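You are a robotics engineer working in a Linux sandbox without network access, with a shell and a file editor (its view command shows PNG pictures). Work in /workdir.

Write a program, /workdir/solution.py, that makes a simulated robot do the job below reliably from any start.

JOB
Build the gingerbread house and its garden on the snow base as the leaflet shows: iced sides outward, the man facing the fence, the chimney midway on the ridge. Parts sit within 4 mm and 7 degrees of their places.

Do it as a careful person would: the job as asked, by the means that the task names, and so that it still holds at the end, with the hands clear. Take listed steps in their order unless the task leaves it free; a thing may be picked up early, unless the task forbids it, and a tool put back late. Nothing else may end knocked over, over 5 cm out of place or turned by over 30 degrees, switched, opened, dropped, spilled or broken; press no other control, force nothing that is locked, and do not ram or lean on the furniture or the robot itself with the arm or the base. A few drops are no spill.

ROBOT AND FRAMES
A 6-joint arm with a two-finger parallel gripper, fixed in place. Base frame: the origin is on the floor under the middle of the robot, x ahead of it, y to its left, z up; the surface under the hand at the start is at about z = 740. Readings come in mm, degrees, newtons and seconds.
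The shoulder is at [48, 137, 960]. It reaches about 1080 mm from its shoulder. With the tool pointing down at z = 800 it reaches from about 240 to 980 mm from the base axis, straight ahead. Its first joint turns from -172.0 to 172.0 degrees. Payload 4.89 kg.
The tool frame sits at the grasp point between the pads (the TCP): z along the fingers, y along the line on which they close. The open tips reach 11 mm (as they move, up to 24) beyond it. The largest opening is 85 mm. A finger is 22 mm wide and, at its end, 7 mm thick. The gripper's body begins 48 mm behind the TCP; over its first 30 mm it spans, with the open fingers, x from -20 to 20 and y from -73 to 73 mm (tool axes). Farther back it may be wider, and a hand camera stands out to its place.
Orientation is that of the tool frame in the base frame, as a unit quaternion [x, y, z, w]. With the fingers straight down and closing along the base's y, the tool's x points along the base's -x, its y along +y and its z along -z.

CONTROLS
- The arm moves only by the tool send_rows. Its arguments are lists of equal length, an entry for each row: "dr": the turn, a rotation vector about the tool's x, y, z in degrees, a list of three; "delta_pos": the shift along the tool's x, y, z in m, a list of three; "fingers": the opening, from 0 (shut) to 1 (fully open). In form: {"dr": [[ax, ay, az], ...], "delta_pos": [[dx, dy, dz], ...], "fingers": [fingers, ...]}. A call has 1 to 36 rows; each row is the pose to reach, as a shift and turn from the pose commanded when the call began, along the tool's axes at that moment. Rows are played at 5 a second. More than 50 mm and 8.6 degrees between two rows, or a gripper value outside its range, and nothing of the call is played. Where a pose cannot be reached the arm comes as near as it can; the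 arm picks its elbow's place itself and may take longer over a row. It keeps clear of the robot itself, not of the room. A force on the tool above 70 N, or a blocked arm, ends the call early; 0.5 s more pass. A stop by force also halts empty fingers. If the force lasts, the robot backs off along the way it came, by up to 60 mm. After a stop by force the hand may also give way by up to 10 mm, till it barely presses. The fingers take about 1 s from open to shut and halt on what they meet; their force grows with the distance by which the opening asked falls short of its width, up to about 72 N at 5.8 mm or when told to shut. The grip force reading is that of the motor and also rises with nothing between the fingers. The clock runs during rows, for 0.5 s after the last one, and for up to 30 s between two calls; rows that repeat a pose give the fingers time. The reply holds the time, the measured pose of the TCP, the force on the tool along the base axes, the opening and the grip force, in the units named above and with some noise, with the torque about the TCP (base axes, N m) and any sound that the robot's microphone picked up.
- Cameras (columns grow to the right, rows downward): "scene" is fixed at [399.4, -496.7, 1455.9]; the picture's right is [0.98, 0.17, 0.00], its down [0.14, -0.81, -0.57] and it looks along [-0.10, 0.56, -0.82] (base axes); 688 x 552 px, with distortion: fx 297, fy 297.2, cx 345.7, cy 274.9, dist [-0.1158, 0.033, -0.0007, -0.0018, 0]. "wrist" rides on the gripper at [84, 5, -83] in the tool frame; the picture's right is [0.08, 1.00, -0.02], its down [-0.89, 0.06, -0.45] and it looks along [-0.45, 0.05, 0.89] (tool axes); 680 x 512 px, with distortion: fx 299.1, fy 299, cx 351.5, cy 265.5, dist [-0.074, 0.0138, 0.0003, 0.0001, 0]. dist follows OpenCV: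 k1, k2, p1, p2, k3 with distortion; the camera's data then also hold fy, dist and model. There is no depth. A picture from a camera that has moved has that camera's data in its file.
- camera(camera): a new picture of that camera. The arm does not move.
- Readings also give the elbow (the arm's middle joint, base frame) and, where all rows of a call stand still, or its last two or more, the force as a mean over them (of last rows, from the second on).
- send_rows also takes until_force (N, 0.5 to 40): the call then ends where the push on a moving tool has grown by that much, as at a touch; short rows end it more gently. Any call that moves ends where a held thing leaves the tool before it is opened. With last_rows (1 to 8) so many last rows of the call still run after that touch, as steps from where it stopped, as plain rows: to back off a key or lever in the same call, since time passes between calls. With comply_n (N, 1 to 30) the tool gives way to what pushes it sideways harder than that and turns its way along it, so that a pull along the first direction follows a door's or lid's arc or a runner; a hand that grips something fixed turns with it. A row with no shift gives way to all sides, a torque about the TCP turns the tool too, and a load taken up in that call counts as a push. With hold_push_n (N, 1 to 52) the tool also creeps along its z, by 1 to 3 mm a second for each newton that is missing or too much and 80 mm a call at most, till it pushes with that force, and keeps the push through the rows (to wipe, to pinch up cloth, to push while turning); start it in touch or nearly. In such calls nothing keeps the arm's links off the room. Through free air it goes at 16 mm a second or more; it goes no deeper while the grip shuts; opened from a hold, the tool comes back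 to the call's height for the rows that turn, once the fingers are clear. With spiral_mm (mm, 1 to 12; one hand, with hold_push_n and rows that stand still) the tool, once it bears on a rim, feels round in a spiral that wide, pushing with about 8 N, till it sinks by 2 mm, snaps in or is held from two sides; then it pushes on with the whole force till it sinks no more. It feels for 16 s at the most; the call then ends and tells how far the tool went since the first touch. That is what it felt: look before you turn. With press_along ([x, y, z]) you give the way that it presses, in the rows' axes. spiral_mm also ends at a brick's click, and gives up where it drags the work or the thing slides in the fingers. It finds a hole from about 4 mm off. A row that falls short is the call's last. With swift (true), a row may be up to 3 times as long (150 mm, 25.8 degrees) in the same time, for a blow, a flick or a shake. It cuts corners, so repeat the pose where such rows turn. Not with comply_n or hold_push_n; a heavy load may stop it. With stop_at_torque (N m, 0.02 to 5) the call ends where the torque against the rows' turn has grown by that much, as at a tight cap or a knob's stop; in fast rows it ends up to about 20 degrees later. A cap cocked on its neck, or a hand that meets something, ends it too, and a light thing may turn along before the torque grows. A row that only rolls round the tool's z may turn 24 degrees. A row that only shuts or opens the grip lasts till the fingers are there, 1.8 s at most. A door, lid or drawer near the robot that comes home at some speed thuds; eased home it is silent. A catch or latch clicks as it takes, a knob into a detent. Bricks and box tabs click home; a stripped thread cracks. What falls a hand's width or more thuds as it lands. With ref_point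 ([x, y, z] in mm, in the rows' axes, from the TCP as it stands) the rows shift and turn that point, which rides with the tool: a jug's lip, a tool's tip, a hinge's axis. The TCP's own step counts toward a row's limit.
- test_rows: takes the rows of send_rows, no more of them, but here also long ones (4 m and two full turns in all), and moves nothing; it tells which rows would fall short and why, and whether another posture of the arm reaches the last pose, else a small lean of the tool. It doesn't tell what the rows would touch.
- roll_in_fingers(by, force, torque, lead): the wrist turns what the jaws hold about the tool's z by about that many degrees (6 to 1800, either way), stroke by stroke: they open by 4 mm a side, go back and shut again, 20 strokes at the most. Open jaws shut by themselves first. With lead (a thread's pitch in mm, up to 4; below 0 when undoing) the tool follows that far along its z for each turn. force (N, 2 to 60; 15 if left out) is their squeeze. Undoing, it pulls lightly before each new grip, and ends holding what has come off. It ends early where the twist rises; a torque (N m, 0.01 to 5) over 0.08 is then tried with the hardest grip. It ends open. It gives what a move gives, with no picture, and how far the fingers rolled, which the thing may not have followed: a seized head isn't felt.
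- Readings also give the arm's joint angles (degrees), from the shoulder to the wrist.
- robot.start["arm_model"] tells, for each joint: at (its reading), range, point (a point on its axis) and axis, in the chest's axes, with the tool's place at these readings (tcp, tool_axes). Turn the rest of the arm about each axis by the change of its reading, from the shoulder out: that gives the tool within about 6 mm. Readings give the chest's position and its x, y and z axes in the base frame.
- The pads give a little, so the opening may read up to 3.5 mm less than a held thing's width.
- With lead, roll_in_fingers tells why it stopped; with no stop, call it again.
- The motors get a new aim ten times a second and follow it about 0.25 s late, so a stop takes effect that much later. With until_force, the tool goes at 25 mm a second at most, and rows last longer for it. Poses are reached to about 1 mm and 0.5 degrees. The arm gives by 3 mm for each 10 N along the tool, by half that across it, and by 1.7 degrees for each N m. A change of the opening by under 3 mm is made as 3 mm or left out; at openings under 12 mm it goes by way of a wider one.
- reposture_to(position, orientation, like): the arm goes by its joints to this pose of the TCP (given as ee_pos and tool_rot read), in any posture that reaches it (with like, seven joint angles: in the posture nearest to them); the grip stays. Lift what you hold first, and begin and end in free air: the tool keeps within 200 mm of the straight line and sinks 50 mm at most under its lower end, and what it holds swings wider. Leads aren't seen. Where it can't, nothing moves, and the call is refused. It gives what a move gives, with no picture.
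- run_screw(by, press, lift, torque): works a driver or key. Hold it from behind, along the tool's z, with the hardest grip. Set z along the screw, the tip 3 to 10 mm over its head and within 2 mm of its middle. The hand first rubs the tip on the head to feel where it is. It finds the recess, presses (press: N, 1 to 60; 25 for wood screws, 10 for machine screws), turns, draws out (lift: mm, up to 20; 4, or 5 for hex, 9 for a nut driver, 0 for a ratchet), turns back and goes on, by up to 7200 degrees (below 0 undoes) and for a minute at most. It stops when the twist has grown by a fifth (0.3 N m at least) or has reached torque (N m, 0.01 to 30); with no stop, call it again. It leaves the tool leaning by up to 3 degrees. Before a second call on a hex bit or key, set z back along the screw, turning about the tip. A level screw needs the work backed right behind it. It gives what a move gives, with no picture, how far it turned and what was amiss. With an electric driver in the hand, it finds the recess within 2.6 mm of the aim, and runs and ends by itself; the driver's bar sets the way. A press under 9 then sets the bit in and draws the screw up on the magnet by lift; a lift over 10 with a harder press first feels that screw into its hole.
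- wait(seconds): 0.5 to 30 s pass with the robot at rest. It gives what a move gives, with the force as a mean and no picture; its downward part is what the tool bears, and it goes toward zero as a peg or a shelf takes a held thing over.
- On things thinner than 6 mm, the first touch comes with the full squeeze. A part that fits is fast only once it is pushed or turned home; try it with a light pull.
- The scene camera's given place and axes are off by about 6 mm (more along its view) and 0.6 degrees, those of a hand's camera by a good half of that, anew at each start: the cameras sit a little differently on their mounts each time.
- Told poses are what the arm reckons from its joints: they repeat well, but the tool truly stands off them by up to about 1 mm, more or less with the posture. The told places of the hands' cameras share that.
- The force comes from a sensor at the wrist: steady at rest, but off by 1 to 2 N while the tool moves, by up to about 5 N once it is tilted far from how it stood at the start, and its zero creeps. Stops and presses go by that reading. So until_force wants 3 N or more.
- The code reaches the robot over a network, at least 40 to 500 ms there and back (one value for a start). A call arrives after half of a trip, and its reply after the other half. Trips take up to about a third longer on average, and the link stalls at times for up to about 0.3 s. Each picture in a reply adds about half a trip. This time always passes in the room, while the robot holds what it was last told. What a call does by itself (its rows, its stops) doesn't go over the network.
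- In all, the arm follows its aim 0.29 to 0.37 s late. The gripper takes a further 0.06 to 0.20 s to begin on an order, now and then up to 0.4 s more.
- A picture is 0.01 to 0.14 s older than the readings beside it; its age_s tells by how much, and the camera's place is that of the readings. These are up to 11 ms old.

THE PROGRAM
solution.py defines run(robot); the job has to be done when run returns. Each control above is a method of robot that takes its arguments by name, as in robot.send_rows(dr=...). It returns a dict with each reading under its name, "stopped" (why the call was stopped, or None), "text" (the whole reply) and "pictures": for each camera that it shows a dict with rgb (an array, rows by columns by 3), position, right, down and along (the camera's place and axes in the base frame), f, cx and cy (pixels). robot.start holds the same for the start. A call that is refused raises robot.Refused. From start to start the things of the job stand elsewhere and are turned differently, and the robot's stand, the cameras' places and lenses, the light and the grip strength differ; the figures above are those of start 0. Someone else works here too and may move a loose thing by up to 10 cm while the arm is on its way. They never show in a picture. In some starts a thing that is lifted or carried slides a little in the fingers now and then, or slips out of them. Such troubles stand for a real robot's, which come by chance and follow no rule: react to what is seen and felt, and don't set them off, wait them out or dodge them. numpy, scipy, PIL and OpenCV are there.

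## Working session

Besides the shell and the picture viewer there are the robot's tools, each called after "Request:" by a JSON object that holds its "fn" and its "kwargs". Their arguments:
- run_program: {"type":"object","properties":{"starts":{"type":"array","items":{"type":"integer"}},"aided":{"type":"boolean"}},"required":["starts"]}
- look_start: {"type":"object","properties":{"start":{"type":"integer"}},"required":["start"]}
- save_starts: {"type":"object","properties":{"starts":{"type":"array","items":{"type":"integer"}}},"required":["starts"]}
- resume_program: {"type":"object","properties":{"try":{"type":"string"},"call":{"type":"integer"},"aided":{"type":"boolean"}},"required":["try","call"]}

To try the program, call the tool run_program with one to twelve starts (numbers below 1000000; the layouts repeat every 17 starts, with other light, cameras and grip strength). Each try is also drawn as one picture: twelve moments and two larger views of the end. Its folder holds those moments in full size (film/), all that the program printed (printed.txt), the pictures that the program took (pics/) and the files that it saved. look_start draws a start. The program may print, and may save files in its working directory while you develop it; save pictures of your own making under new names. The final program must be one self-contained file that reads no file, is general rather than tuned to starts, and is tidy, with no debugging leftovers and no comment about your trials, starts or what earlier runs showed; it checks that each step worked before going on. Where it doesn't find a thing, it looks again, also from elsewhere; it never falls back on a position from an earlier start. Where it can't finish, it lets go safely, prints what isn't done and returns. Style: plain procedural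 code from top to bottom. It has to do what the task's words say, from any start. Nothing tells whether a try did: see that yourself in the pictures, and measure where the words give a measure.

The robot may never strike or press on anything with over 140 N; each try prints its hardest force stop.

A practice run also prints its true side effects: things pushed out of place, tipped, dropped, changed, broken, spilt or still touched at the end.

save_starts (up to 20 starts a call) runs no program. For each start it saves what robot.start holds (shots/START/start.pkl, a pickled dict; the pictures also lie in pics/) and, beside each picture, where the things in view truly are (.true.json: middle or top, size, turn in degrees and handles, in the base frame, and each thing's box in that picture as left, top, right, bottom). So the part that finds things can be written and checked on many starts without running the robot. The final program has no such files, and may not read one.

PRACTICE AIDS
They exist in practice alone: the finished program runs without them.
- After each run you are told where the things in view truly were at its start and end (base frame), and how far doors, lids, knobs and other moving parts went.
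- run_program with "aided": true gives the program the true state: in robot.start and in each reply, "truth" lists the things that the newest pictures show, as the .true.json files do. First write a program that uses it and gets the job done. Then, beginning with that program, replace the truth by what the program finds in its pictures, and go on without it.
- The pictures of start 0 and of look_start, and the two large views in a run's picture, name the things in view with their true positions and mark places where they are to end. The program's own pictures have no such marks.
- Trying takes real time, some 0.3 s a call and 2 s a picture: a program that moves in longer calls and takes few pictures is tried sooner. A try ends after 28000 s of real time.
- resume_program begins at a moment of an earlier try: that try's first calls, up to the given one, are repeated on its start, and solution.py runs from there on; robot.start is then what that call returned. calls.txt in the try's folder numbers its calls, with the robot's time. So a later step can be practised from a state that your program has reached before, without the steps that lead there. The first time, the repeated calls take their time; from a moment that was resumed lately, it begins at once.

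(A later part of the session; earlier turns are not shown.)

```bash
cd /workdir && cat dev/p5_things.py dev/p6_travel.py
```

```text
# ---------------------------------------------------------------- colours

# Shares of red, green and blue under white light, how far they may stray, and the least brightness.
COLOURS = {"white": ((0.335, 0.335, 0.33), 0.04, 0.6),
           "pink": ((0.42, 0.265, 0.315), 0.055, 0.45),
           "green": ((0.32, 0.48, 0.20), 0.09, 0.08),
           "brown": ((0.54, 0.31, 0.15), 0.12, 0.05),
           "red": ((0.61, 0.19, 0.20), 0.12, 0.25),
           "yellow": ((0.50, 0.40, 0.10), 0.08, 0.42),
           "purple": ((0.34, 0.22, 0.44), 0.12, 0.15)}


def measure_white(pictures):
    points = apply(W.base.pose, W.base.shape[0].skin[1::2])
    colours = np.concatenate([sample(picture.rgb, project(picture, points))[in_sight(picture, points)]
                              for picture in pictures])
    unclipped = colours[colours.max(axis=1) <= np.percentile(colours.max(axis=1), 25)]
    return np.median(unclipped / unclipped[:, 1:2], axis=0) * np.median(colours[:, 1])


def likeness(colours, name):
    """How well colours agree with a named one, from 0 to 1."""
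    shares, stray, least = COLOURS[name]
    balanced = colours / W.white + 0.005
    total = balanced.sum(axis=-1)
    tint, named = balanced / total[..., None] - 1 / 3, np.subtract(shares, 1 / 3)
    if name not in ("white", "pink"):
        tint *= np.minimum(1, norm(named) / (norm(tint) + 1e-6))[..., None]
    return np.exp(-(norm(tint - named) / stray) ** 2) * np.minimum(total / (3 * least), 1) ** 3


def colour_fit(things, pictures, others=()):
    """How well the pictures show the colours of things where they would be."""
    seen = {}
    for picture, thing in product(pictures, things):
        for piece in thing.shape:
            if piece.colour:
                points = apply(thing.pose, piece.skin)
                owner = None if piece.turned else thing
                points = points[in_sight(picture, points, owner, without([*things, *others], [thing]))]
                colours = sample(picture.rgb, project(picture, points))
                seen.setdefault(piece.colour, []).extend(likeness(colours, piece.colour))
    return np.mean([np.sum(values) / (len(values) + 2) for values in seen.values() if values] or [0])


# ---------------------------------------------------------------- maps of the table

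CELL = 4.0
GRID = np.dstack(np.meshgrid(np.arange(-100, 1300, CELL), np.arange(-1200, 1200, CELL), indexing="ij"))


def cells_of(points):
    index = np.round((points[..., :2] - GRID[0, 0]) / CELL).astype(int)
    index = np.clip(index, 0, np.array(GRID.shape[:2]) - 1)
    return index[..., 0], index[..., 1]


def level(height):
    return np.dstack([GRID, np.broadcast_to(height, GRID.shape[:2])])


def height_map(clouds):
    """The heights over the table that two clouds of depth points agree on. What is unseen counts as tall."""
    maps = np.zeros((len(clouds) + 2, *GRID.shape[:2]), np.float32)
    views = np.zeros(GRID.shape[:2])
    for heights, (picture, points, _) in zip(maps, clouds):
        points = apply(camera_of(picture), points)
        np.maximum.at(heights, cells_of(points), points[:, 2] - W.table)
        views += norm(GRID - on_level(picture, picture.centre, W.table)[0, :2]) < 410
    return np.maximum(ndimage.median_filter(np.sort(maps, axis=0)[-2], 3), 250 * (views < 2))


def colour_map(pictures, colour, height):
    """How much each cell at that height shows the colour; near pictures count most."""
    spots = level(height)
    total, weight_sum = np.zeros(GRID.shape[:2]), np.full(GRID.shape[:2], 0.03)
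    for picture in pictures:
        distance = norm(spots - camera_of(picture)[:3, 3])
        near = distance < 700
        pixels = project(picture, spots[near])
        weight = in_frame(picture, pixels) * (sample(hand_mask(picture), pixels) == 0)
        weight = weight * (400 / np.maximum(distance[near], 300)) ** 6
        total[near] += weight * likeness(sample(picture.rgb, pixels), colour)
        weight_sum[near] += weight
    return total / weight_sum


def peaks(field, radius, count):
    """The places of the clearest spots of about that radius in a map."""
    blobs = (ndimage.gaussian_filter(field, 0.5 * radius / CELL)
             - ndimage.gaussian_filter(field, 1.5 * radius / CELL))
    tops = (blobs == ndimage.maximum_filter(blobs, int(3 * radius / CELL))) & (blobs > 0.03)
    return GRID[tops][np.argsort(-blobs[tops])[:count]]


def sheet_side(frame, rough, outward, pictures):
    """Where a leaflet's white margin ends on one side; its depth points tell that only roughly."""
    sides = rough + outward * np.arange(-60, 61)
    points = apply(frame, [[(0.58 * z, -side, z) for z in range(5, 160, 10)] for side in sides])
    total, count = np.zeros(len(sides) - 10), 10.0
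    for picture in pictures:
        if norm(camera_of(picture)[:3, 3] - points[60, 0]) < 650:
            pixels = project(picture, points)
            seen = in_frame(picture, pixels) & (sample(hand_mask(picture), pixels) == 0)
            colours = sample(picture.rgb, pixels)
            white = likeness(2.5 * colours, "white") * seen
            step = norm(colours[4:-6] - colours[10:]) / (norm(colours[4:-6]) + 20) * seen[10:]
            total += (np.minimum(step, 0.3) * np.sqrt(white[4:-6] * white[:-10])).sum(axis=1)
            count += seen[10:].sum(axis=1)
    clarity = total / count
    return sides[10 + clarity.argmax()] + 3 * outward if clarity.max() > 0.08 else rough + 15 * outward


def find_leaflets(clouds):
    """The leaflets, which are white sheets that lean back by 30 degrees, as things to keep clear of."""
    points = np.concatenate([apply(camera_of(picture), points[likeness(1.5 * colours, "white") > 0.4])
                             for picture, points, colours in clouds]) - (0, 0, W.table)
    points = np.unique(np.round(points[(points[:, 2] > 35) & (points[:, 2] < 240)] / 5), axis=0) * 5
    leaflets = []
    while len(points) > 400 and len(leaflets) < 3:
        sheets = []
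        for yaw in range(-100, 100):
            foot = points @ (cosd(yaw), sind(yaw), -0.58)
            counts, bounds = np.histogram(foot, np.arange(0, 1400, 3))
            middle = bounds[ndimage.uniform_filter(counts, 3).argmax()] + 1.5
            sheets.append((abs(foot - middle) < 5, yaw, middle))
        on_sheet, yaw, foot = max(sheets, key=lambda sheet: sheet[0].sum())
        counts, bounds = np.histogram(points[on_sheet] @ (sind(yaw), -cosd(yaw), 0), range(-1500, 1500, 10))
        stretches = ndimage.label(ndimage.binary_closing(counts > 5, iterations=2))[0]
        stretch = stretches == np.bincount(stretches, counts * (stretches > 0)).argmax()
        if counts[stretch].sum() < 300 or points[on_sheet, 2].std() < 20:
            break
        span = bounds[:-1][stretch]
        frame, half = turn(z=yaw) @ shift(foot, -span.mean()), np.ptp(span) / 2 + 5
        for tolerance in (15, 10, 6):
            x, y, z = apply(inv(frame), points).T
            near = (abs(x - 0.58 * z) < tolerance) & (abs(y) < half)
            slant, offset = np.polyfit(y[near], (x - 0.58 * z)[near], 1)
            frame = frame @ shift(offset) @ turn(z=-atand(slant, 1))
        frame = shift(z=W.table) @ frame
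        sides = [sheet_side(frame, half * outward, outward, [cloud[0] for cloud in clouds]) for outward in (-1, 1)]
        shape = [prism([(-4, 0), (170, 0), (170, 300)], *sides, frame=UPRIGHT)]
        leaflets.append(new_thing("leaflet", frame, shape))
        points = points[distance_to(leaflets[-1], points + (0, 0, W.table)) > 60]
    return leaflets


# ---------------------------------------------------------------- finding the parts

RACKED = {"wall rack": [("side wall", 0, -57), ("side wall", 0, -19), ("gable", 0, 19), ("gable", 0, 57)],
          "figure rack": [("fence", -45, -57), ("fence", -45, -19), ("man", 45, -19),
                          ("lower tree", -45, 19), ("lower tree", -45, 57),
                          ("upper tree", 45, 19), ("upper tree", 45, 57)]}

# The spot by which each loose thing is noticed: its colour, its radius and its place on the thing.
SPOTS = {"wall rack": (None, 60, (0, 0, 50)),
         "figure rack": ("green", 70, (-5, 38, 45)),
         "roof": ("pink", 11, (0, -4.7, 20)),
         "chimney": ("white", 14, (0, 0, 40)),
         "pop": ("pink", 10, (0, 0, POP_STICK)),
         "window gable": ("brown", 50, (0, 0, 48)),
         "door gable": ("brown", 50, (0, 0, 48)),
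         "side wall": ("brown", 40, (0, 0, 35)),
         "fence": ("brown", 25, (0, 0, 20)),
         "man": ("brown", 20, (0, 0, 32)),
         "lower tree": ("green", 20, (0, 0, 35)),
         "upper tree": ("green", 20, (0, 0, 25)),
         **{colour + " gumdrop": (colour, 8, (0, 0, 14)) for colour in GUMDROP_HOLES}}

# How far a fit may shift and turn a thing, along and about x, y and z.
ON_TABLE, ANYHOW = (6, 6, 0.5, 0.2, 0.2, 6), (4, 4, 3, 4, 4, 4)


def is_round(kind):
    return kind == "pop" or "gumdrop" in kind


def resting_poses(kind):
    """The ways in which a thing rests on the table, the handiest first. Lying, its top is toward -x."""
    face, back, side, other_side = (turn(y=-90) @ turn(z=angle) for angle in (90, 270, 0, 180))
    if kind == "pop":
        tilts = [turn(y=-81.5)]
    elif kind in ("side wall", "chimney"):
        tilts = [np.eye(4), side, other_side, face, back]
    elif kind == "roof" or kind in RACKED:
        tilts = [np.eye(4)]
    else:
        tilts = [np.eye(4), side] if is_round(kind) else [np.eye(4), face, back]
    return [shift(z=W.table - apply(tilt, edge_points(W.shapes[kind]))[:, 2].min()) @ tilt for tilt in tilts]


def likely_poses(kind):
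    """The poses in which a loose thing is looked for: flat parts lie, and a pop may be propped up."""
    rests = resting_poses(kind)
    if kind == "pop":
        return rests + [rests[0] @ nudged(shift(z=POP_STICK * W.scale), (0, 0, 0, 0, -18, 0))]
    return rests[-2:] if kind in FLAT else rests


def group_at(kind, pose):
    """A thing, followed by the parts that stand in it if it is a rack."""
    return [new_thing(kind, pose)] + [
        new_thing(part, pose @ shift(x * W.scale, y * W.scale, RACK_FLOOR * W.scale))
        for part, x, y in RACKED.get(kind, [])]


def best_pictures(pictures, point, others, count):
    around = point + 12 * np.array([(0, 0, 1), (1, 1, 0), (1, -1, 0), (-1, 1, 0), (-1, -1, 0)])
    seeing = [picture for picture in pictures if in_sight(picture, around, None, others).mean() > 0.5]
    return sorted(seeing, key=lambda picture: norm(camera_of(picture)[:3, 3] - point))[:count]


def best_fit(group, pictures, radius, yaws=(0,), spread=ON_TABLE, pivot=None):
    """Fit things anew, within a radius and some turns. Returns the score and the move."""
    pivot = shift(*middle_of(group[0])) if pivot is None else pivot
    others = without(W.things, group)
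    moves = [pivot @ turn(z=yaw) @ inv(pivot) for yaw in yaws]
    shifts = disc_of_shifts(radius, np.interp(radius, (4, 10, 60), (1, 2, 4.5)))
    fits = []
    for _, move in search(group, pictures[:3], moves, shifts, others, 2 + (radius > 4))[:4]:
        nudge, share = refine(moved(group, move), pictures, spread, others, move @ pivot)
        colour = colour_fit(moved(group, nudge @ move), pictures, others)
        fits.append((share * np.sqrt(colour), nudge @ move))
    return max(fits, key=lambda fit: fit[0])


def fit_at(kind, rest, place, pictures):
    """The best fit of a resting thing with its spot near a place: its score and its group."""
    _, radius, spot = SPOTS[kind]
    spot = apply(rest, np.multiply(spot, W.scale))
    pivot = shift(*place, spot[2])
    group = group_at(kind, shift(*place - spot[:2]) @ rest)
    pictures = best_pictures(pictures, pivot[:3, 3], W.things, 5)
    if not pictures:
        return 0.0, group
    step = {"chimney": 15, "roof": 6}.get(kind, 30 if "gumdrop" in kind else 8)
    yaws = [0] if "gumdrop" in kind and rest[2, 2] > 0.9 else range(0, 360, step)
    score, move = best_fit(group, pictures, 0.75 * radius, yaws, ON_TABLE, pivot)
    score *= np.interp(norm(place - W.base.pose[:2, 3]), (600, 900), (1, 0.6))
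    return score * (1 if kind == "pop" or rest[2, 2] > 0.9 else 0.85), moved(group, move)


def candidates(kind, pictures):
    """Fits of a kind of thing at the places where its spot may show, the best first."""
    colour, radius, spot = SPOTS[kind]
    rests = likely_poses(kind)
    height = apply(rests[0], np.multiply(spot, W.scale))[2]
    field = colour_map(pictures, colour, height) if colour else 1.0 * (abs(W.heights - 90) < 45)
    places = [place for place in peaks(field, radius, 12)
              if all(distance_to(thing, [(*place, height)])[0] > 3 for thing in W.things)]
    fits = []
    for place in places[:6]:
        fits.append(max((fit_at(kind, rest, place, pictures) for rest in rests), key=lambda fit: fit[0]))
        if fits[-1][0] > 0.48 and "gumdrop" not in kind:
            break
    return sorted(fits, key=lambda fit: -fit[0])


def update_clutter():
    """Take the known things out of the map of heights; what is left, widened, is clutter."""
    W.heights[W.heights < 26] = 0
    for thing in W.things:
        raised = np.nonzero(W.heights * (norm(GRID - middle_of(thing)[:2]) < thing.radius + 45))
        top, margin = (290, 40) if thing.kind == "leaflet" else (110, 22)
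        columns = level(W.table)[raised] + np.arange(5, top, 20)[:, None, None] * (0, 0, 1)
        W.heights[raised] *= distance_to(thing, columns).min(axis=0) > margin
    W.clutter = ndimage.maximum_filter(ndimage.grey_opening(W.heights, 2), 5)


# ---------------------------------------------------------------- keeping clear

class Trouble(Exception):
    """A step did not work."""


ROOMY = 25.0
NO_LOAD = np.empty((0, 3))


def arm_points(tool):
    """Points along the wrist's links and the forearm."""
    coords = arm_coords(tool)
    end = forearm_end(coords)
    bend = np.clip((norm(end) ** 2 + UPPER_ARM ** 2 - FOREARM ** 2) / (2 * norm(end) * UPPER_ARM), -1, 1)
    rise = atand(end[1], end[0]) + np.degrees(np.arccos(bend))
    corners = apply(shift(*SHOULDER) @ turn(z=coords[0]), [
        (UPPER_ARM * cosd(rise), 0, UPPER_ARM * sind(rise)), (end[0], 0, end[1]), (end[0], WRIST_SIDE, end[1])])
    corners = np.r_[corners, apply(tool, [(0, 0, -HAND_LENGTH), (0, 0, -200)])]
    return np.linspace(corners[:-1], corners[1:], 9).reshape(-1, 3)


def clearance(tool, width, things, load=NO_LOAD):
    """How far the arm, the hand and a load, as points in the tool's frame, stay from everything."""
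    points, room = hand_points(round(width))
    links = arm_points(tool)
    points = np.r_[apply(tool, points), links, apply(tool, load)]
    room = np.r_[room, np.full(len(links), 68.0), np.zeros(len(load))]
    height = points[:, 2] - room - W.table
    least = min(ROOMY, height.min(), max(3.0, (height - W.clutter[cells_of(points)]).min()))
    for thing in things:
        near = norm(points - middle_of(thing)) < room + (thing.radius + max(least, 0))
        if near.any():
            least = min(least, (distance_to(thing, points[near]) - room[near]).min())
    return least


def surroundings():
    return without(W.things, [W.held])


def load_points():
    return apply(inv(W.grip), edge_points(W.held.shape)) if W.held else NO_LOAD


# ---------------------------------------------------------------- getting about

def sweep(start, end):
    """Poses that take the arm evenly from one set of arm coordinates to another."""
    for count in range(1, 300):
        poses = [arm_pose(within_reach(coords)) for coords in np.linspace(start, end, count + 1)]
        steps = (gap(a, b) for a, b in zip(poses, poses[1:]))
        if all(distance < 42 and angle < 8 for distance, angle in steps):
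            return poses[1:] + poses[-1:]
    raise Trouble("there is no smooth way there")


def room_at(pose):
    return clearance(pose, max(W.width, W.opening), surroundings(), load_points())


def lead_out(pose):
    """Poses from this one to where the arm can rise freely: back along the tool, if need be."""
    ways = []
    for back in (0, 40, 80):
        poses = [pose @ shift(z=-step) for step in range(0, back + 1, 20)]
        rising = [shift(z=rise) @ poses[-1] for rise in range(15, 151, 15)]
        if reachable(poses[-1]) or not back:
            ways.append((min(10, *map(room_at, poses + rising)) - back / 50, poses))
    return max(ways, key=lambda way: way[0])[1]


def travel(target):
    """Go to a pose in free air, over whatever is in the way or may have been put there."""
    leaving, arriving = lead_out(W.aim), lead_out(target)[::-1]
    start, end = arm_coords(leaving[-1]), arm_coords(arriving[0])
    tightest = min(map(room_at, leaving + arriving))
    lowest = max(start[2], end[2])
    if norm(W.aim[:2, 3] - target[:2, 3]) > 70:
        hanging = max(30, *(-(load_points() @ pose[2, :3]).min(initial=0) for pose in (W.aim, target)))
        lowest = max(lowest, W.table + 60 + hanging)
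    ways = []
    for height in np.arange(lowest, max(lowest, W.table + 430) + 1, 30):
        corners = [start, *[np.r_[coords[:2], height, coords[3:]] for coords in (start, end)], end]
        legs = [sweep(a, b) if abs(a - b).max() > 0.1 else [] for a, b in zip(corners, corners[1:])]
        up, over, down = (min(map(room_at, leg), default=ROOMY) for leg in legs)
        if min(up, over, down) > min(tightest - 1, 1.5):
            ways.append((min(over, 20) + min(up, down, 8), leaving[1:] + sum(legs, []) + arriving))
            if over >= (20 if len(legs[1]) > 3 else 0.8 * tightest):
                break
    if not ways:
        raise Trouble("there is no free way for the arm")
    if not follow(max(ways, key=lambda way: way[0])[1]):
        raise Trouble("the arm was stopped on its way")


def glide(target, step=15.0, **options):
    return follow(line(W.aim, target, step), **options)


def set_fingers(opening):
    opening = float(np.clip(opening, 0, OPEN))
    if abs(opening - W.opening) > 0.5:
        W.opening = opening
        follow([W.aim] * 3)


# ---------------------------------------------------------------- looking

def take_picture():
    hand = new_thing("hand", W.tool, hand_shape(round(W.width))[:-1])
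    if W.held:
        W.held.pose = W.tool @ inv(W.grip)
    return as_picture(W.robot.camera(camera="wrist")["pictures"]["wrist"], hand)


def view_of(point, distance, pitch, roll, spin):
    """Arm coordinates from which the hand's camera sees a point past the fingers."""
    spot = apply(W.mount, distance * unit(np.array([0, -0.15, 1])))
    coords = np.array([bearing(point), 600, 900, pitch, roll, spin], float)
    for _ in range(8):
        miss = apply(turn(z=-coords[0]), point - apply(arm_pose(coords), spot))
        coords[:3] += atand(miss[1], norm((point - SHOULDER)[:2])), miss[0], miss[2]
    return coords


def roomy_pose(coords):
    """The nearest pose, inward and upward, at which the hand has ample room; or None."""
    for back in range(0, 161, 20):
        pose = arm_pose(within_reach(np.add(coords, [0, -0.6 * back, back, 0, 0, 0])))
        if reachable(pose) and clearance(pose, OPEN, surroundings(), load_points()) >= ROOMY:
            return pose
    return None


def pictures_from(views, opening=OPEN):
    pictures = []
    for pose in map(roomy_pose, views):
        if pose is not None:
            travel(pose)
            if not W.held:
                set_fingers(opening)
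            pictures.append(take_picture())
    return pictures


def scan(swings, radius, pitch=0):
    """Take pairs of pictures from high up, and note their depth points."""
    for swing in swings:
        for left in pictures_from([(swing, radius, W.table + 330, pitch, 0, 0)]):
            travel(shift(*40 * left.told[:3, 0]) @ W.aim)
            W.clouds.append((left, *depth_points(left, take_picture())))
    W.things = [thing for thing in W.things if thing.kind != "leaflet"] + find_leaflets(W.clouds)
    W.heights = height_map(W.clouds)
    update_clutter()


def look_at(point, distance=230, count=2):
    spin = float(np.clip(arm_coords(W.tool)[5], -150, 150))
    leans = [(5, -12), (5, 12), (25, 0), (-15, 0)][:count]
    return pictures_from([view_of(point, distance, pitch, roll, spin) for pitch, roll in leans])


# ---------------------------------------------------------------- the survey

BASE_VIEWS = ((300, 0, 0, 0), (280, 22, 0, 0), (250, 0, -20, 80), (250, 15, 0, 160),
              (250, -20, 0, 0), (250, 0, 20, -80), (250, 0, 0, -160))


def best_plate(pictures):
    plates = [plate for picture in pictures for plate in white_plates(picture)]
    return max(plates, key=lambda plate: plate[0])[1:] if plates else None


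def find_base():
    """Scan the table, find the base and set the camera right by it."""
    plate = best_plate([as_picture(W.robot.camera(camera="scene")["pictures"]["scene"])])
    middle = bearing((plate[0] if plate else W.tool)[:3, 3])
    for aside in (0, 50, -50):
        scan(middle + aside + np.array([-65, -38, -11, 16]), 430)
        scan(middle + aside + np.array([28, 10, -8, -26, -44, -62]), 750)
        pictures = [cloud[0] for cloud in W.clouds]
        plate = best_plate(pictures)
        if plate:
            pose, scale = plate
            pictures += pictures_from([view_of(apply(pose, (0, 0, 40)), *view) for view in BASE_VIEWS])
            fits = [calibrate(pose @ turn(z=half_turn), scale, pictures) for half_turn in (0, 180)]
            share, pose, scale, seat = max(fits, key=lambda fit: fit[0])
            if share > 0.58:
                W.mount_error, W.scale, W.table, W.shapes = seat, scale, pose[2, 3], kit_shapes(scale)
                W.base = new_thing("base", pose)
                W.white = measure_white(pictures)
                W.things, W.built = [W.base, *find_leaflets(W.clouds)], [W.base]
                W.heights = height_map(W.clouds)
                update_clutter()
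                return pictures
    raise Trouble("the snow base was not found")


def find(kind, pictures):
    """A further thing of that kind, as its group, or None. Doubtful places get a close look."""
    fits = candidates(kind, pictures)
    scores = [fit[0] for fit in fits] + [0, 0]
    note("find", kind, scores[:3], fits[0][1][0].pose[:3, 3] if fits else "")  # DEV
    if scores[0] > 0.33 and scores[0] - scores[1] > 0.27:
        return fits[0][1]
    closer = []
    for score, group in fits[:3]:
        if score > max(0.12, scores[0] - 0.27):
            spot = apply(group[0].pose, np.multiply(SPOTS[kind][2], W.scale))
            views = look_at(spot, 200 + SPOTS[kind][1], 3)
            closer += [fit_at(kind, rest, spot[:2], views) for rest in likely_poses(kind)]
    score, group = max(closer, key=lambda fit: fit[0], default=(0, None))
    note("closer", [fit[0] for fit in closer])  # DEV
    return group if score > 0.35 else None


def find_all(kinds, pictures):
    """Add things of these kinds to the known ones, looking from elsewhere for those not seen."""
    missing = list(kinds)
    swings = bearing(W.base.pose[:3, 3]) + np.arange(-80, 51, 18)
    for further in ([], [(swing, 760, W.table + 260, 25, 0, 160) for swing in swings],
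                    [(swing, 400, W.table + 260, -10, 0, 0) for swing in swings[::-1]]):
        if missing:
            pictures = pictures + pictures_from(further)
        for kind in list(missing):
            group = find(kind, pictures)
            if group:
                W.things += group
                missing.remove(kind)
                update_clutter()
```

```bash
cd /workdir && cat dev/p7_icing.py dev/p8_plan.py
```

```text
# ---------------------------------------------------------------- telling the iced sides

def strokes(*lines):
    """Points (x, z) along lines on a face and along their mirror images."""
    points = np.concatenate([np.linspace(line[:2], line[2:], 8) for line in lines])
    return np.r_[points, points * (-1, 1)]


# For each kind: points on the icing, and for each of them a bare point close by.
ICING = {"gable": (strokes((4, 104.2, 24, 87.7), (26, 86, 46, 69.6), (48, 64, 48, 40)),
                   strokes((7, 95, 22, 82.5), (24, 80.5, 41, 66.5), (42, 62, 42, 42))),
         "side wall": (strokes((14, 50, 29, 50), (14, 44, 29, 44), (14, 36, 29, 36)),
                       strokes((0, 50, 5, 50), (38, 44, 42, 44), (0, 36, 5, 36))),
         "man": (strokes((4, 65, 4, 66.5), (0, 56.5, 4, 58.5), (18, 43, 18, 48)),
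                 strokes((0, 68, 0, 71), (3, 51, 6, 48), (11, 44, 11, 47)))}
GABLE_DOT = strokes((0, 84, 2, 87)), strokes((10, 81, 13, 86))


def contrast(pose, marks, pictures, others):
    """The log ratios of the colours at marks to those beside them on the face toward -y.

    Also returns how much of the face was seen, where 1 is one whole good view.
    """
    marked, bare = (apply(pose, np.insert(points, 1, -3.7, axis=1) * W.scale) for points in marks)
    total, seen = np.zeros(3), 0.0
    for picture in pictures:
        way = camera_of(picture)[:3, 3] - marked.mean(axis=0)
        facing = -unit(way) @ pose[:3, 1]
        if facing > 0.3:
            both = in_sight(picture, marked, None, others) & in_sight(picture, bare, None, others)
            colours = [sample(picture.rgb, project(picture, points[both])) + 8 for points in (marked, bare)]
            weight = min(1.0, facing * 400 / norm(way)) ** 3 / len(marked)
            total += weight * np.log(colours[0] / colours[1]).sum(axis=0)
            seen += weight * both.sum()
    return total / (seen + 1e-3), seen


def iced_evidence(part, pictures):
    """Above zero if the icing is on the part's side toward -y, below zero if on the other."""
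    evidence = 0.0
    for sign, pose in ((1, part.pose), (-1, part.pose @ turn(z=180))):
        ratios, seen = contrast(pose, ICING[part.kind], pictures, without(W.things, [part]))
        evidence += sign * np.clip((ratios[1] - 0.13) / 0.1, -1, 2) * min(1.0, seen / 0.4)
    return evidence


def door_evidence(gable, pictures):
    """Above zero if the dot under the gable's apex is red, as over the door; below if yellow."""
    ratios, seen = contrast(gable.pose, GABLE_DOT, pictures, without(W.things, [gable]))
    return np.clip((ratios[0] - 2 * ratios[1]) / 0.2, -2, 2) * min(1.0, seen / 0.3)


def view_from(point, direction, distance):
    """Arm coordinates that put the camera about that way from a point, looking at it."""
    views = []
    for pitch, roll, spin in product((-20, 0, 20, 35), (-25, 0, 25), range(-160, 161, 40)):
        coords = within_reach(view_of(point, distance, pitch, roll, spin))
        camera = arm_pose(coords) @ W.mount
        way = unit(camera[:3, 3] - point)
        cost = 60 * norm(way - direction) + (abs(pitch) + abs(roll)) / 10
        views.append((cost + 200 * max(0, 0.87 + way @ camera[:3, 2]), coords))
    views.sort(key=lambda view: view[0])
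    return next((coords for _, coords in views if reachable(arm_pose(coords))
                 and clearance(arm_pose(coords), OPEN, W.things) >= ROOMY), views[0][1])


def study_rack(rack):
    """Turn the models of a rack's one-sided parts as their icing lies, and name the gables."""
    group = [thing for thing in W.things if thing is rack
             or any(thing.kind == kind for kind, _, _ in RACKED[rack.kind])]
    parts = [part for part in group if part.kind in ICING]
    gables = [part for part in parts if part.kind == "gable"]
    middle = np.mean([apply(part.pose, (0, 0, 55)) for part in parts], axis=0)
    pictures = []
    for aside, rise in ((0, 1.25), (0.6, 1.1), (-0.6, 1.7)):
        ways = [unit(rack.pose[:3, :3] @ (aside, side, rise)) for side in (-1, 1)]
        pictures += pictures_from([view_from(middle, way, 190 + 25 * len(gables)) for way in ways])
        move = refine(group, pictures, ON_TABLE, W.things)[0]
        for thing in group:
            thing.pose = move @ thing.pose
        evidence = [iced_evidence(part, pictures) for part in parts]
        for part, value in zip(parts, evidence):
            part.pose = part.pose @ turn(z=180 * (value < 0))
        if gables:
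            evidence.append(door_evidence(gables[0], pictures) - door_evidence(gables[1], pictures))
        note("evidence", rack.kind, np.array(evidence), six(inv(rack.pose) @ move @ rack.pose))  # DEV
        if min(np.abs(evidence)) > 1.2:
            break
    for gable, kind in zip(gables[::1 if evidence[-1] > 0 else -1], ("door gable", "window gable")):
        gable.kind, gable.shape = kind, W.shapes[kind]


# ---------------------------------------------------------------- grips

# Where a flat part can be pinched by its edges: x, z, the slant of the closing line, and the width.
PEG_X, PEG_Z = on_slope(52.5, 8)
PEGS = [(PEG_X * side, PEG_Z, SLOPE * side, 13.4) for side in (-1, 1)]
PINCHES = {"window gable": PEGS, "door gable": PEGS,
           "side wall": [(x, 35, 90, 70) for x in (-30, 0, 30)],
           "fence": [(0, 29, 0, 64)],
           "man": [(0, 45.5, 0, 48.4), (0, 64, 0, 20)],
           "lower tree": [(0, 57.5, 0, 32.6), (0, 40, 0, 45)],
           "upper tree": [(0, 40, 0, 32), (0, 22.3, 0, 45)]}


def edge_grips(kind):
    """Grips for a flat part that lies on a face: the fingertips stop short of that face."""
    for (x, z, slant, width), face, lean in product(PINCHES.get(kind, []), (90, 270), (45, 60, 90, 120, 135)):
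        frame = shift(x * W.scale, 0, z * W.scale) @ turn(y=slant) @ turn(z=face)
        corner = shift(W.shapes[kind][0].bounds[0, 2] + 1.5) @ turn(y=lean)
        yield 6.0, frame @ corner @ shift(11 * np.sign(90 - lean)) @ DOWN, width


def face_grips(kind, spin):
    """Grips on the two faces of a part or of its knob, cap or ball; a wide, centred hold costs least."""
    handle = new_thing(kind, np.eye(4), [W.shapes[kind][kind in ("roof", "chimney")]])
    frame = shift(*handle.middle) @ turn(z=spin)
    half = abs(apply(inv(frame), edge_points(handle.shape))).max(axis=0)
    face = disc_of_shifts(norm(half), max(1.0, half.max() / 20), np.eye(3)[::2])
    face = face[distance_to(handle, apply(frame, face + (0, half[1] - 0.5, 0))) < 0.1]
    tips = disc_of_shifts(norm(half) + 8, 2.5 + half.max() / 14, np.eye(3)[::2])
    if is_round(kind):
        face = face[abs(face[:, 0]) < 0.1][3:-3]
    body = apply(inv(frame), edge_points(W.shapes[kind]))
    body = body[abs(body[:, 1]) > half[1] + 1.5]
    for lean, tip in product(range(-75, 76, 15), tips):
        fingers = shift(*tip) @ turn(y=lean) @ DOWN
        across, _, along = ((face - tip) @ fingers[:3, :3]).T
        touched = (abs(across) < 9.5) & (along < -1) & (along > -37)
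        if touched.sum() < min(3, len(face)) or along[abs(across) < 20].min() < -45:
            continue
        beside = (body - tip) @ fingers[:3, :3]
        if ((abs(beside[:, 0]) < 13 + 9 * (beside[:, 2] < -36)) & (beside[:, 2] < 2)).any():
            continue
        patch = np.c_[across, along][touched]
        spread = norm(patch - patch.mean(axis=0)).mean() + (3 if is_round(kind) else 0.5)
        lever = half[0] + abs(face[touched, 0].mean())
        cost = 0.5 * lever / spread + (patch[:, 0].mean() / 6) ** 2 + 8 / (1 - patch[:, 1].mean())
        yield cost + abs(lean) / 40, frame @ fingers, 2 * half[1]


@lru_cache(maxsize=None)
def grips_for(kind, scale):
    """Ways to hold a part, the firmest first: a cost, the tool's pose on the part, and the width."""
    grips = list(edge_grips(kind))
    for rank, spin in enumerate({"roof": (90, 0), "chimney": (0, 90)}.get(kind, (0,))):
        grips += [(cost + rank, tips, width) for cost, tips, width in face_grips(kind, spin)]
    found = []
    for (cost, tips, width), side in product(grips, (0, 180)):
        tool = tips @ turn(z=side) @ shift(z=-tip_reach(width))
        foot_hidden = is_round(kind) and tool[2, 0] > 0.4
        found.append((cost + 3 * foot_hidden, tool, width))
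    return sorted(found, key=lambda grip: grip[0])


# ---------------------------------------------------------------- planning a move

SLACK = 8.0
UP = np.array([0.0, 0.0, 1.0])


def twins(kind, pose):
    """The poses in which a part looks as in this one; a lying round part keeps its y axis level."""
    if is_round(kind) and abs(pose[2, 2]) > 0.9:
        return [pose @ turn(z=angle) for angle in range(0, 360, 15)]
    if is_round(kind):
        pose = pose @ turn(z=atand(pose[2, 1], pose[2, 0]))
    one_sided = kind in ("window gable", "door gable", "side wall", "man", "roof")
    return [pose] if one_sided else [pose, pose @ turn(z=180)]


def stances(kind, poses):
    """Poses at which a part may be taken or left, with costs. Far off, it may rock in its slot."""
    found = [(0.0, twin) for pose in poses for twin in twins(kind, pose)]
    for _, pose in list(found):
        outward = pose[:2, 3] - SHOULDER[:2]
        if kind in FLAT and pose[2, 2] > 0.99 and norm(outward) > 870:
            found.append((2.0, pose @ turn(x=3 * np.sign(outward @ pose[:2, 1]))))
    return found


def pose_cost(tool, width, way_out, things, limit=np.inf):
    """How awkward it is to grip or let go at a pose and to move the part along way_out."""
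    if tool[2, 2] > -0.3:
        return np.inf
    coords = arm_coords(tool)
    cost = (3 * (1 + tool[2, 2]) + max(0, abs(coords[5]) - 150) / 15
            + max(0, norm(forearm_end(coords)) - 780) / 15)
    room = ROOMY
    for pose in (tool, tool @ shift(z=-45), shift(*35 * way_out) @ tool,
                 tool @ shift(z=-20), shift(*15 * way_out) @ tool):
        if cost + max(0, 7 / room - 0.7) >= limit or not reachable(pose):
            return np.inf
        room = min(room, clearance(pose, min(OPEN, width + SLACK), things))
        if room < 1:
            return np.inf
    return cost + max(0, 7 / room - 0.7)


def best_stance(choices, grip, width, things, limit=np.inf, straight_up=True):
    """The cheapest of some stances for a grip, and its cost, if that is under the limit."""
    best = None
    for extra, pose in choices:
        cost = extra + pose_cost(pose @ grip, width, UP if straight_up else pose[:3, 2], things, limit - extra)
        if cost < limit:
            best, limit = pose, cost
    return best, limit


def plan_move(parts, places):
    """The best choice of one of the parts, one of the places and a grip that suits both; or None."""
    kind, best, least = parts[0].kind, None, 30.0
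    ends = stances(kind, places)
    for (firmness, grip, width), part in product(grips_for(kind, W.scale), parts):
        if best and firmness > (best.firmness + least) / 2:
            break
        things = without(W.things, [part])
        start, taking = best_stance(stances(kind, [part.pose]), grip, width, things, least - firmness)
        if start is not None:
            end, putting = best_stance(ends, grip, width, things, least - firmness - taking, kind != "roof")
            if end is not None:
                least = firmness + taking + putting
                best = SimpleNamespace(part=part, grip=grip, width=width, start=start, end=end,
                                       cost=least, firmness=firmness)
    return best


def parking_places(part):
    """For each way in which a part rests, the handiest first, poses for it on a free spot of the table."""
    def merit(spot):
        ring = np.c_[np.r_[arc(30, *spot), arc(70, *spot)], np.full(40, W.table + 5)]
        room = min(distance_to(thing, [(*spot, W.table + 5)])[0] for thing in without(W.things, [part]))
        return min(room, 130) - 100 * W.clutter[cells_of(ring)].any() - abs(norm(spot - SHOULDER[:2]) - 570) / 8

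    spot = max((a + (b - a) * part_way for a, b, part_way in product(W.spots, W.spots, (0.25, 0.5))), key=merit)
    frame = shift(*spot) @ turn(z=bearing(spot))
    for rest in resting_poses(part.kind):
        centred = shift(*-apply(rest, part.middle)[:2]) @ rest
        yield [frame @ turn(z=yaw) @ centred for yaw in (range(0, 360, 45) if rest[2, 2] > 0.9 else (-40, 40))]


def leaflet_steps():
    """The parts in the leaflet's order, each with its place in the base's own frame."""
    def at(x, y, yaw=0, z=0.0):
        return shift(x * W.scale, y * W.scale, (BASE_FLOOR + z) * W.scale) @ turn(z=yaw)

    roof_x, roof_z = on_slope(42.5, 0)
    return [("window gable", at(0, HOUSE_Y + 55, 180)),
            *[("side wall", at(51.5 * side, HOUSE_Y, 90 * side)) for side in (-1, 1)],
            ("door gable", at(0, HOUSE_Y - 55)),
            *[("roof", at(roof_x * side, HOUSE_Y, 90 * side, roof_z) @ turn(x=SLOPE)) for side in (-1, 1)],
            ("chimney", at(0, HOUSE_Y, 0, APEX + 7 / cosd(SLOPE) - 11.4)),
            *[("lower tree", at(108 * side, HOUSE_Y)) for side in (-1, 1)],
            *[("upper tree", at(108 * side, HOUSE_Y, 90, 17.5)) for side in (-1, 1)],
            *[(colour + " gumdrop", at(*hole)) for colour, hole in GUMDROP_HOLES.items()],
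            *[("pop", at(*hole)) for hole in POP_HOLES],
            ("man", at(88, -52)),
            *[("fence", at(58 * side, -102)) for side in (-1, 1)]]
```

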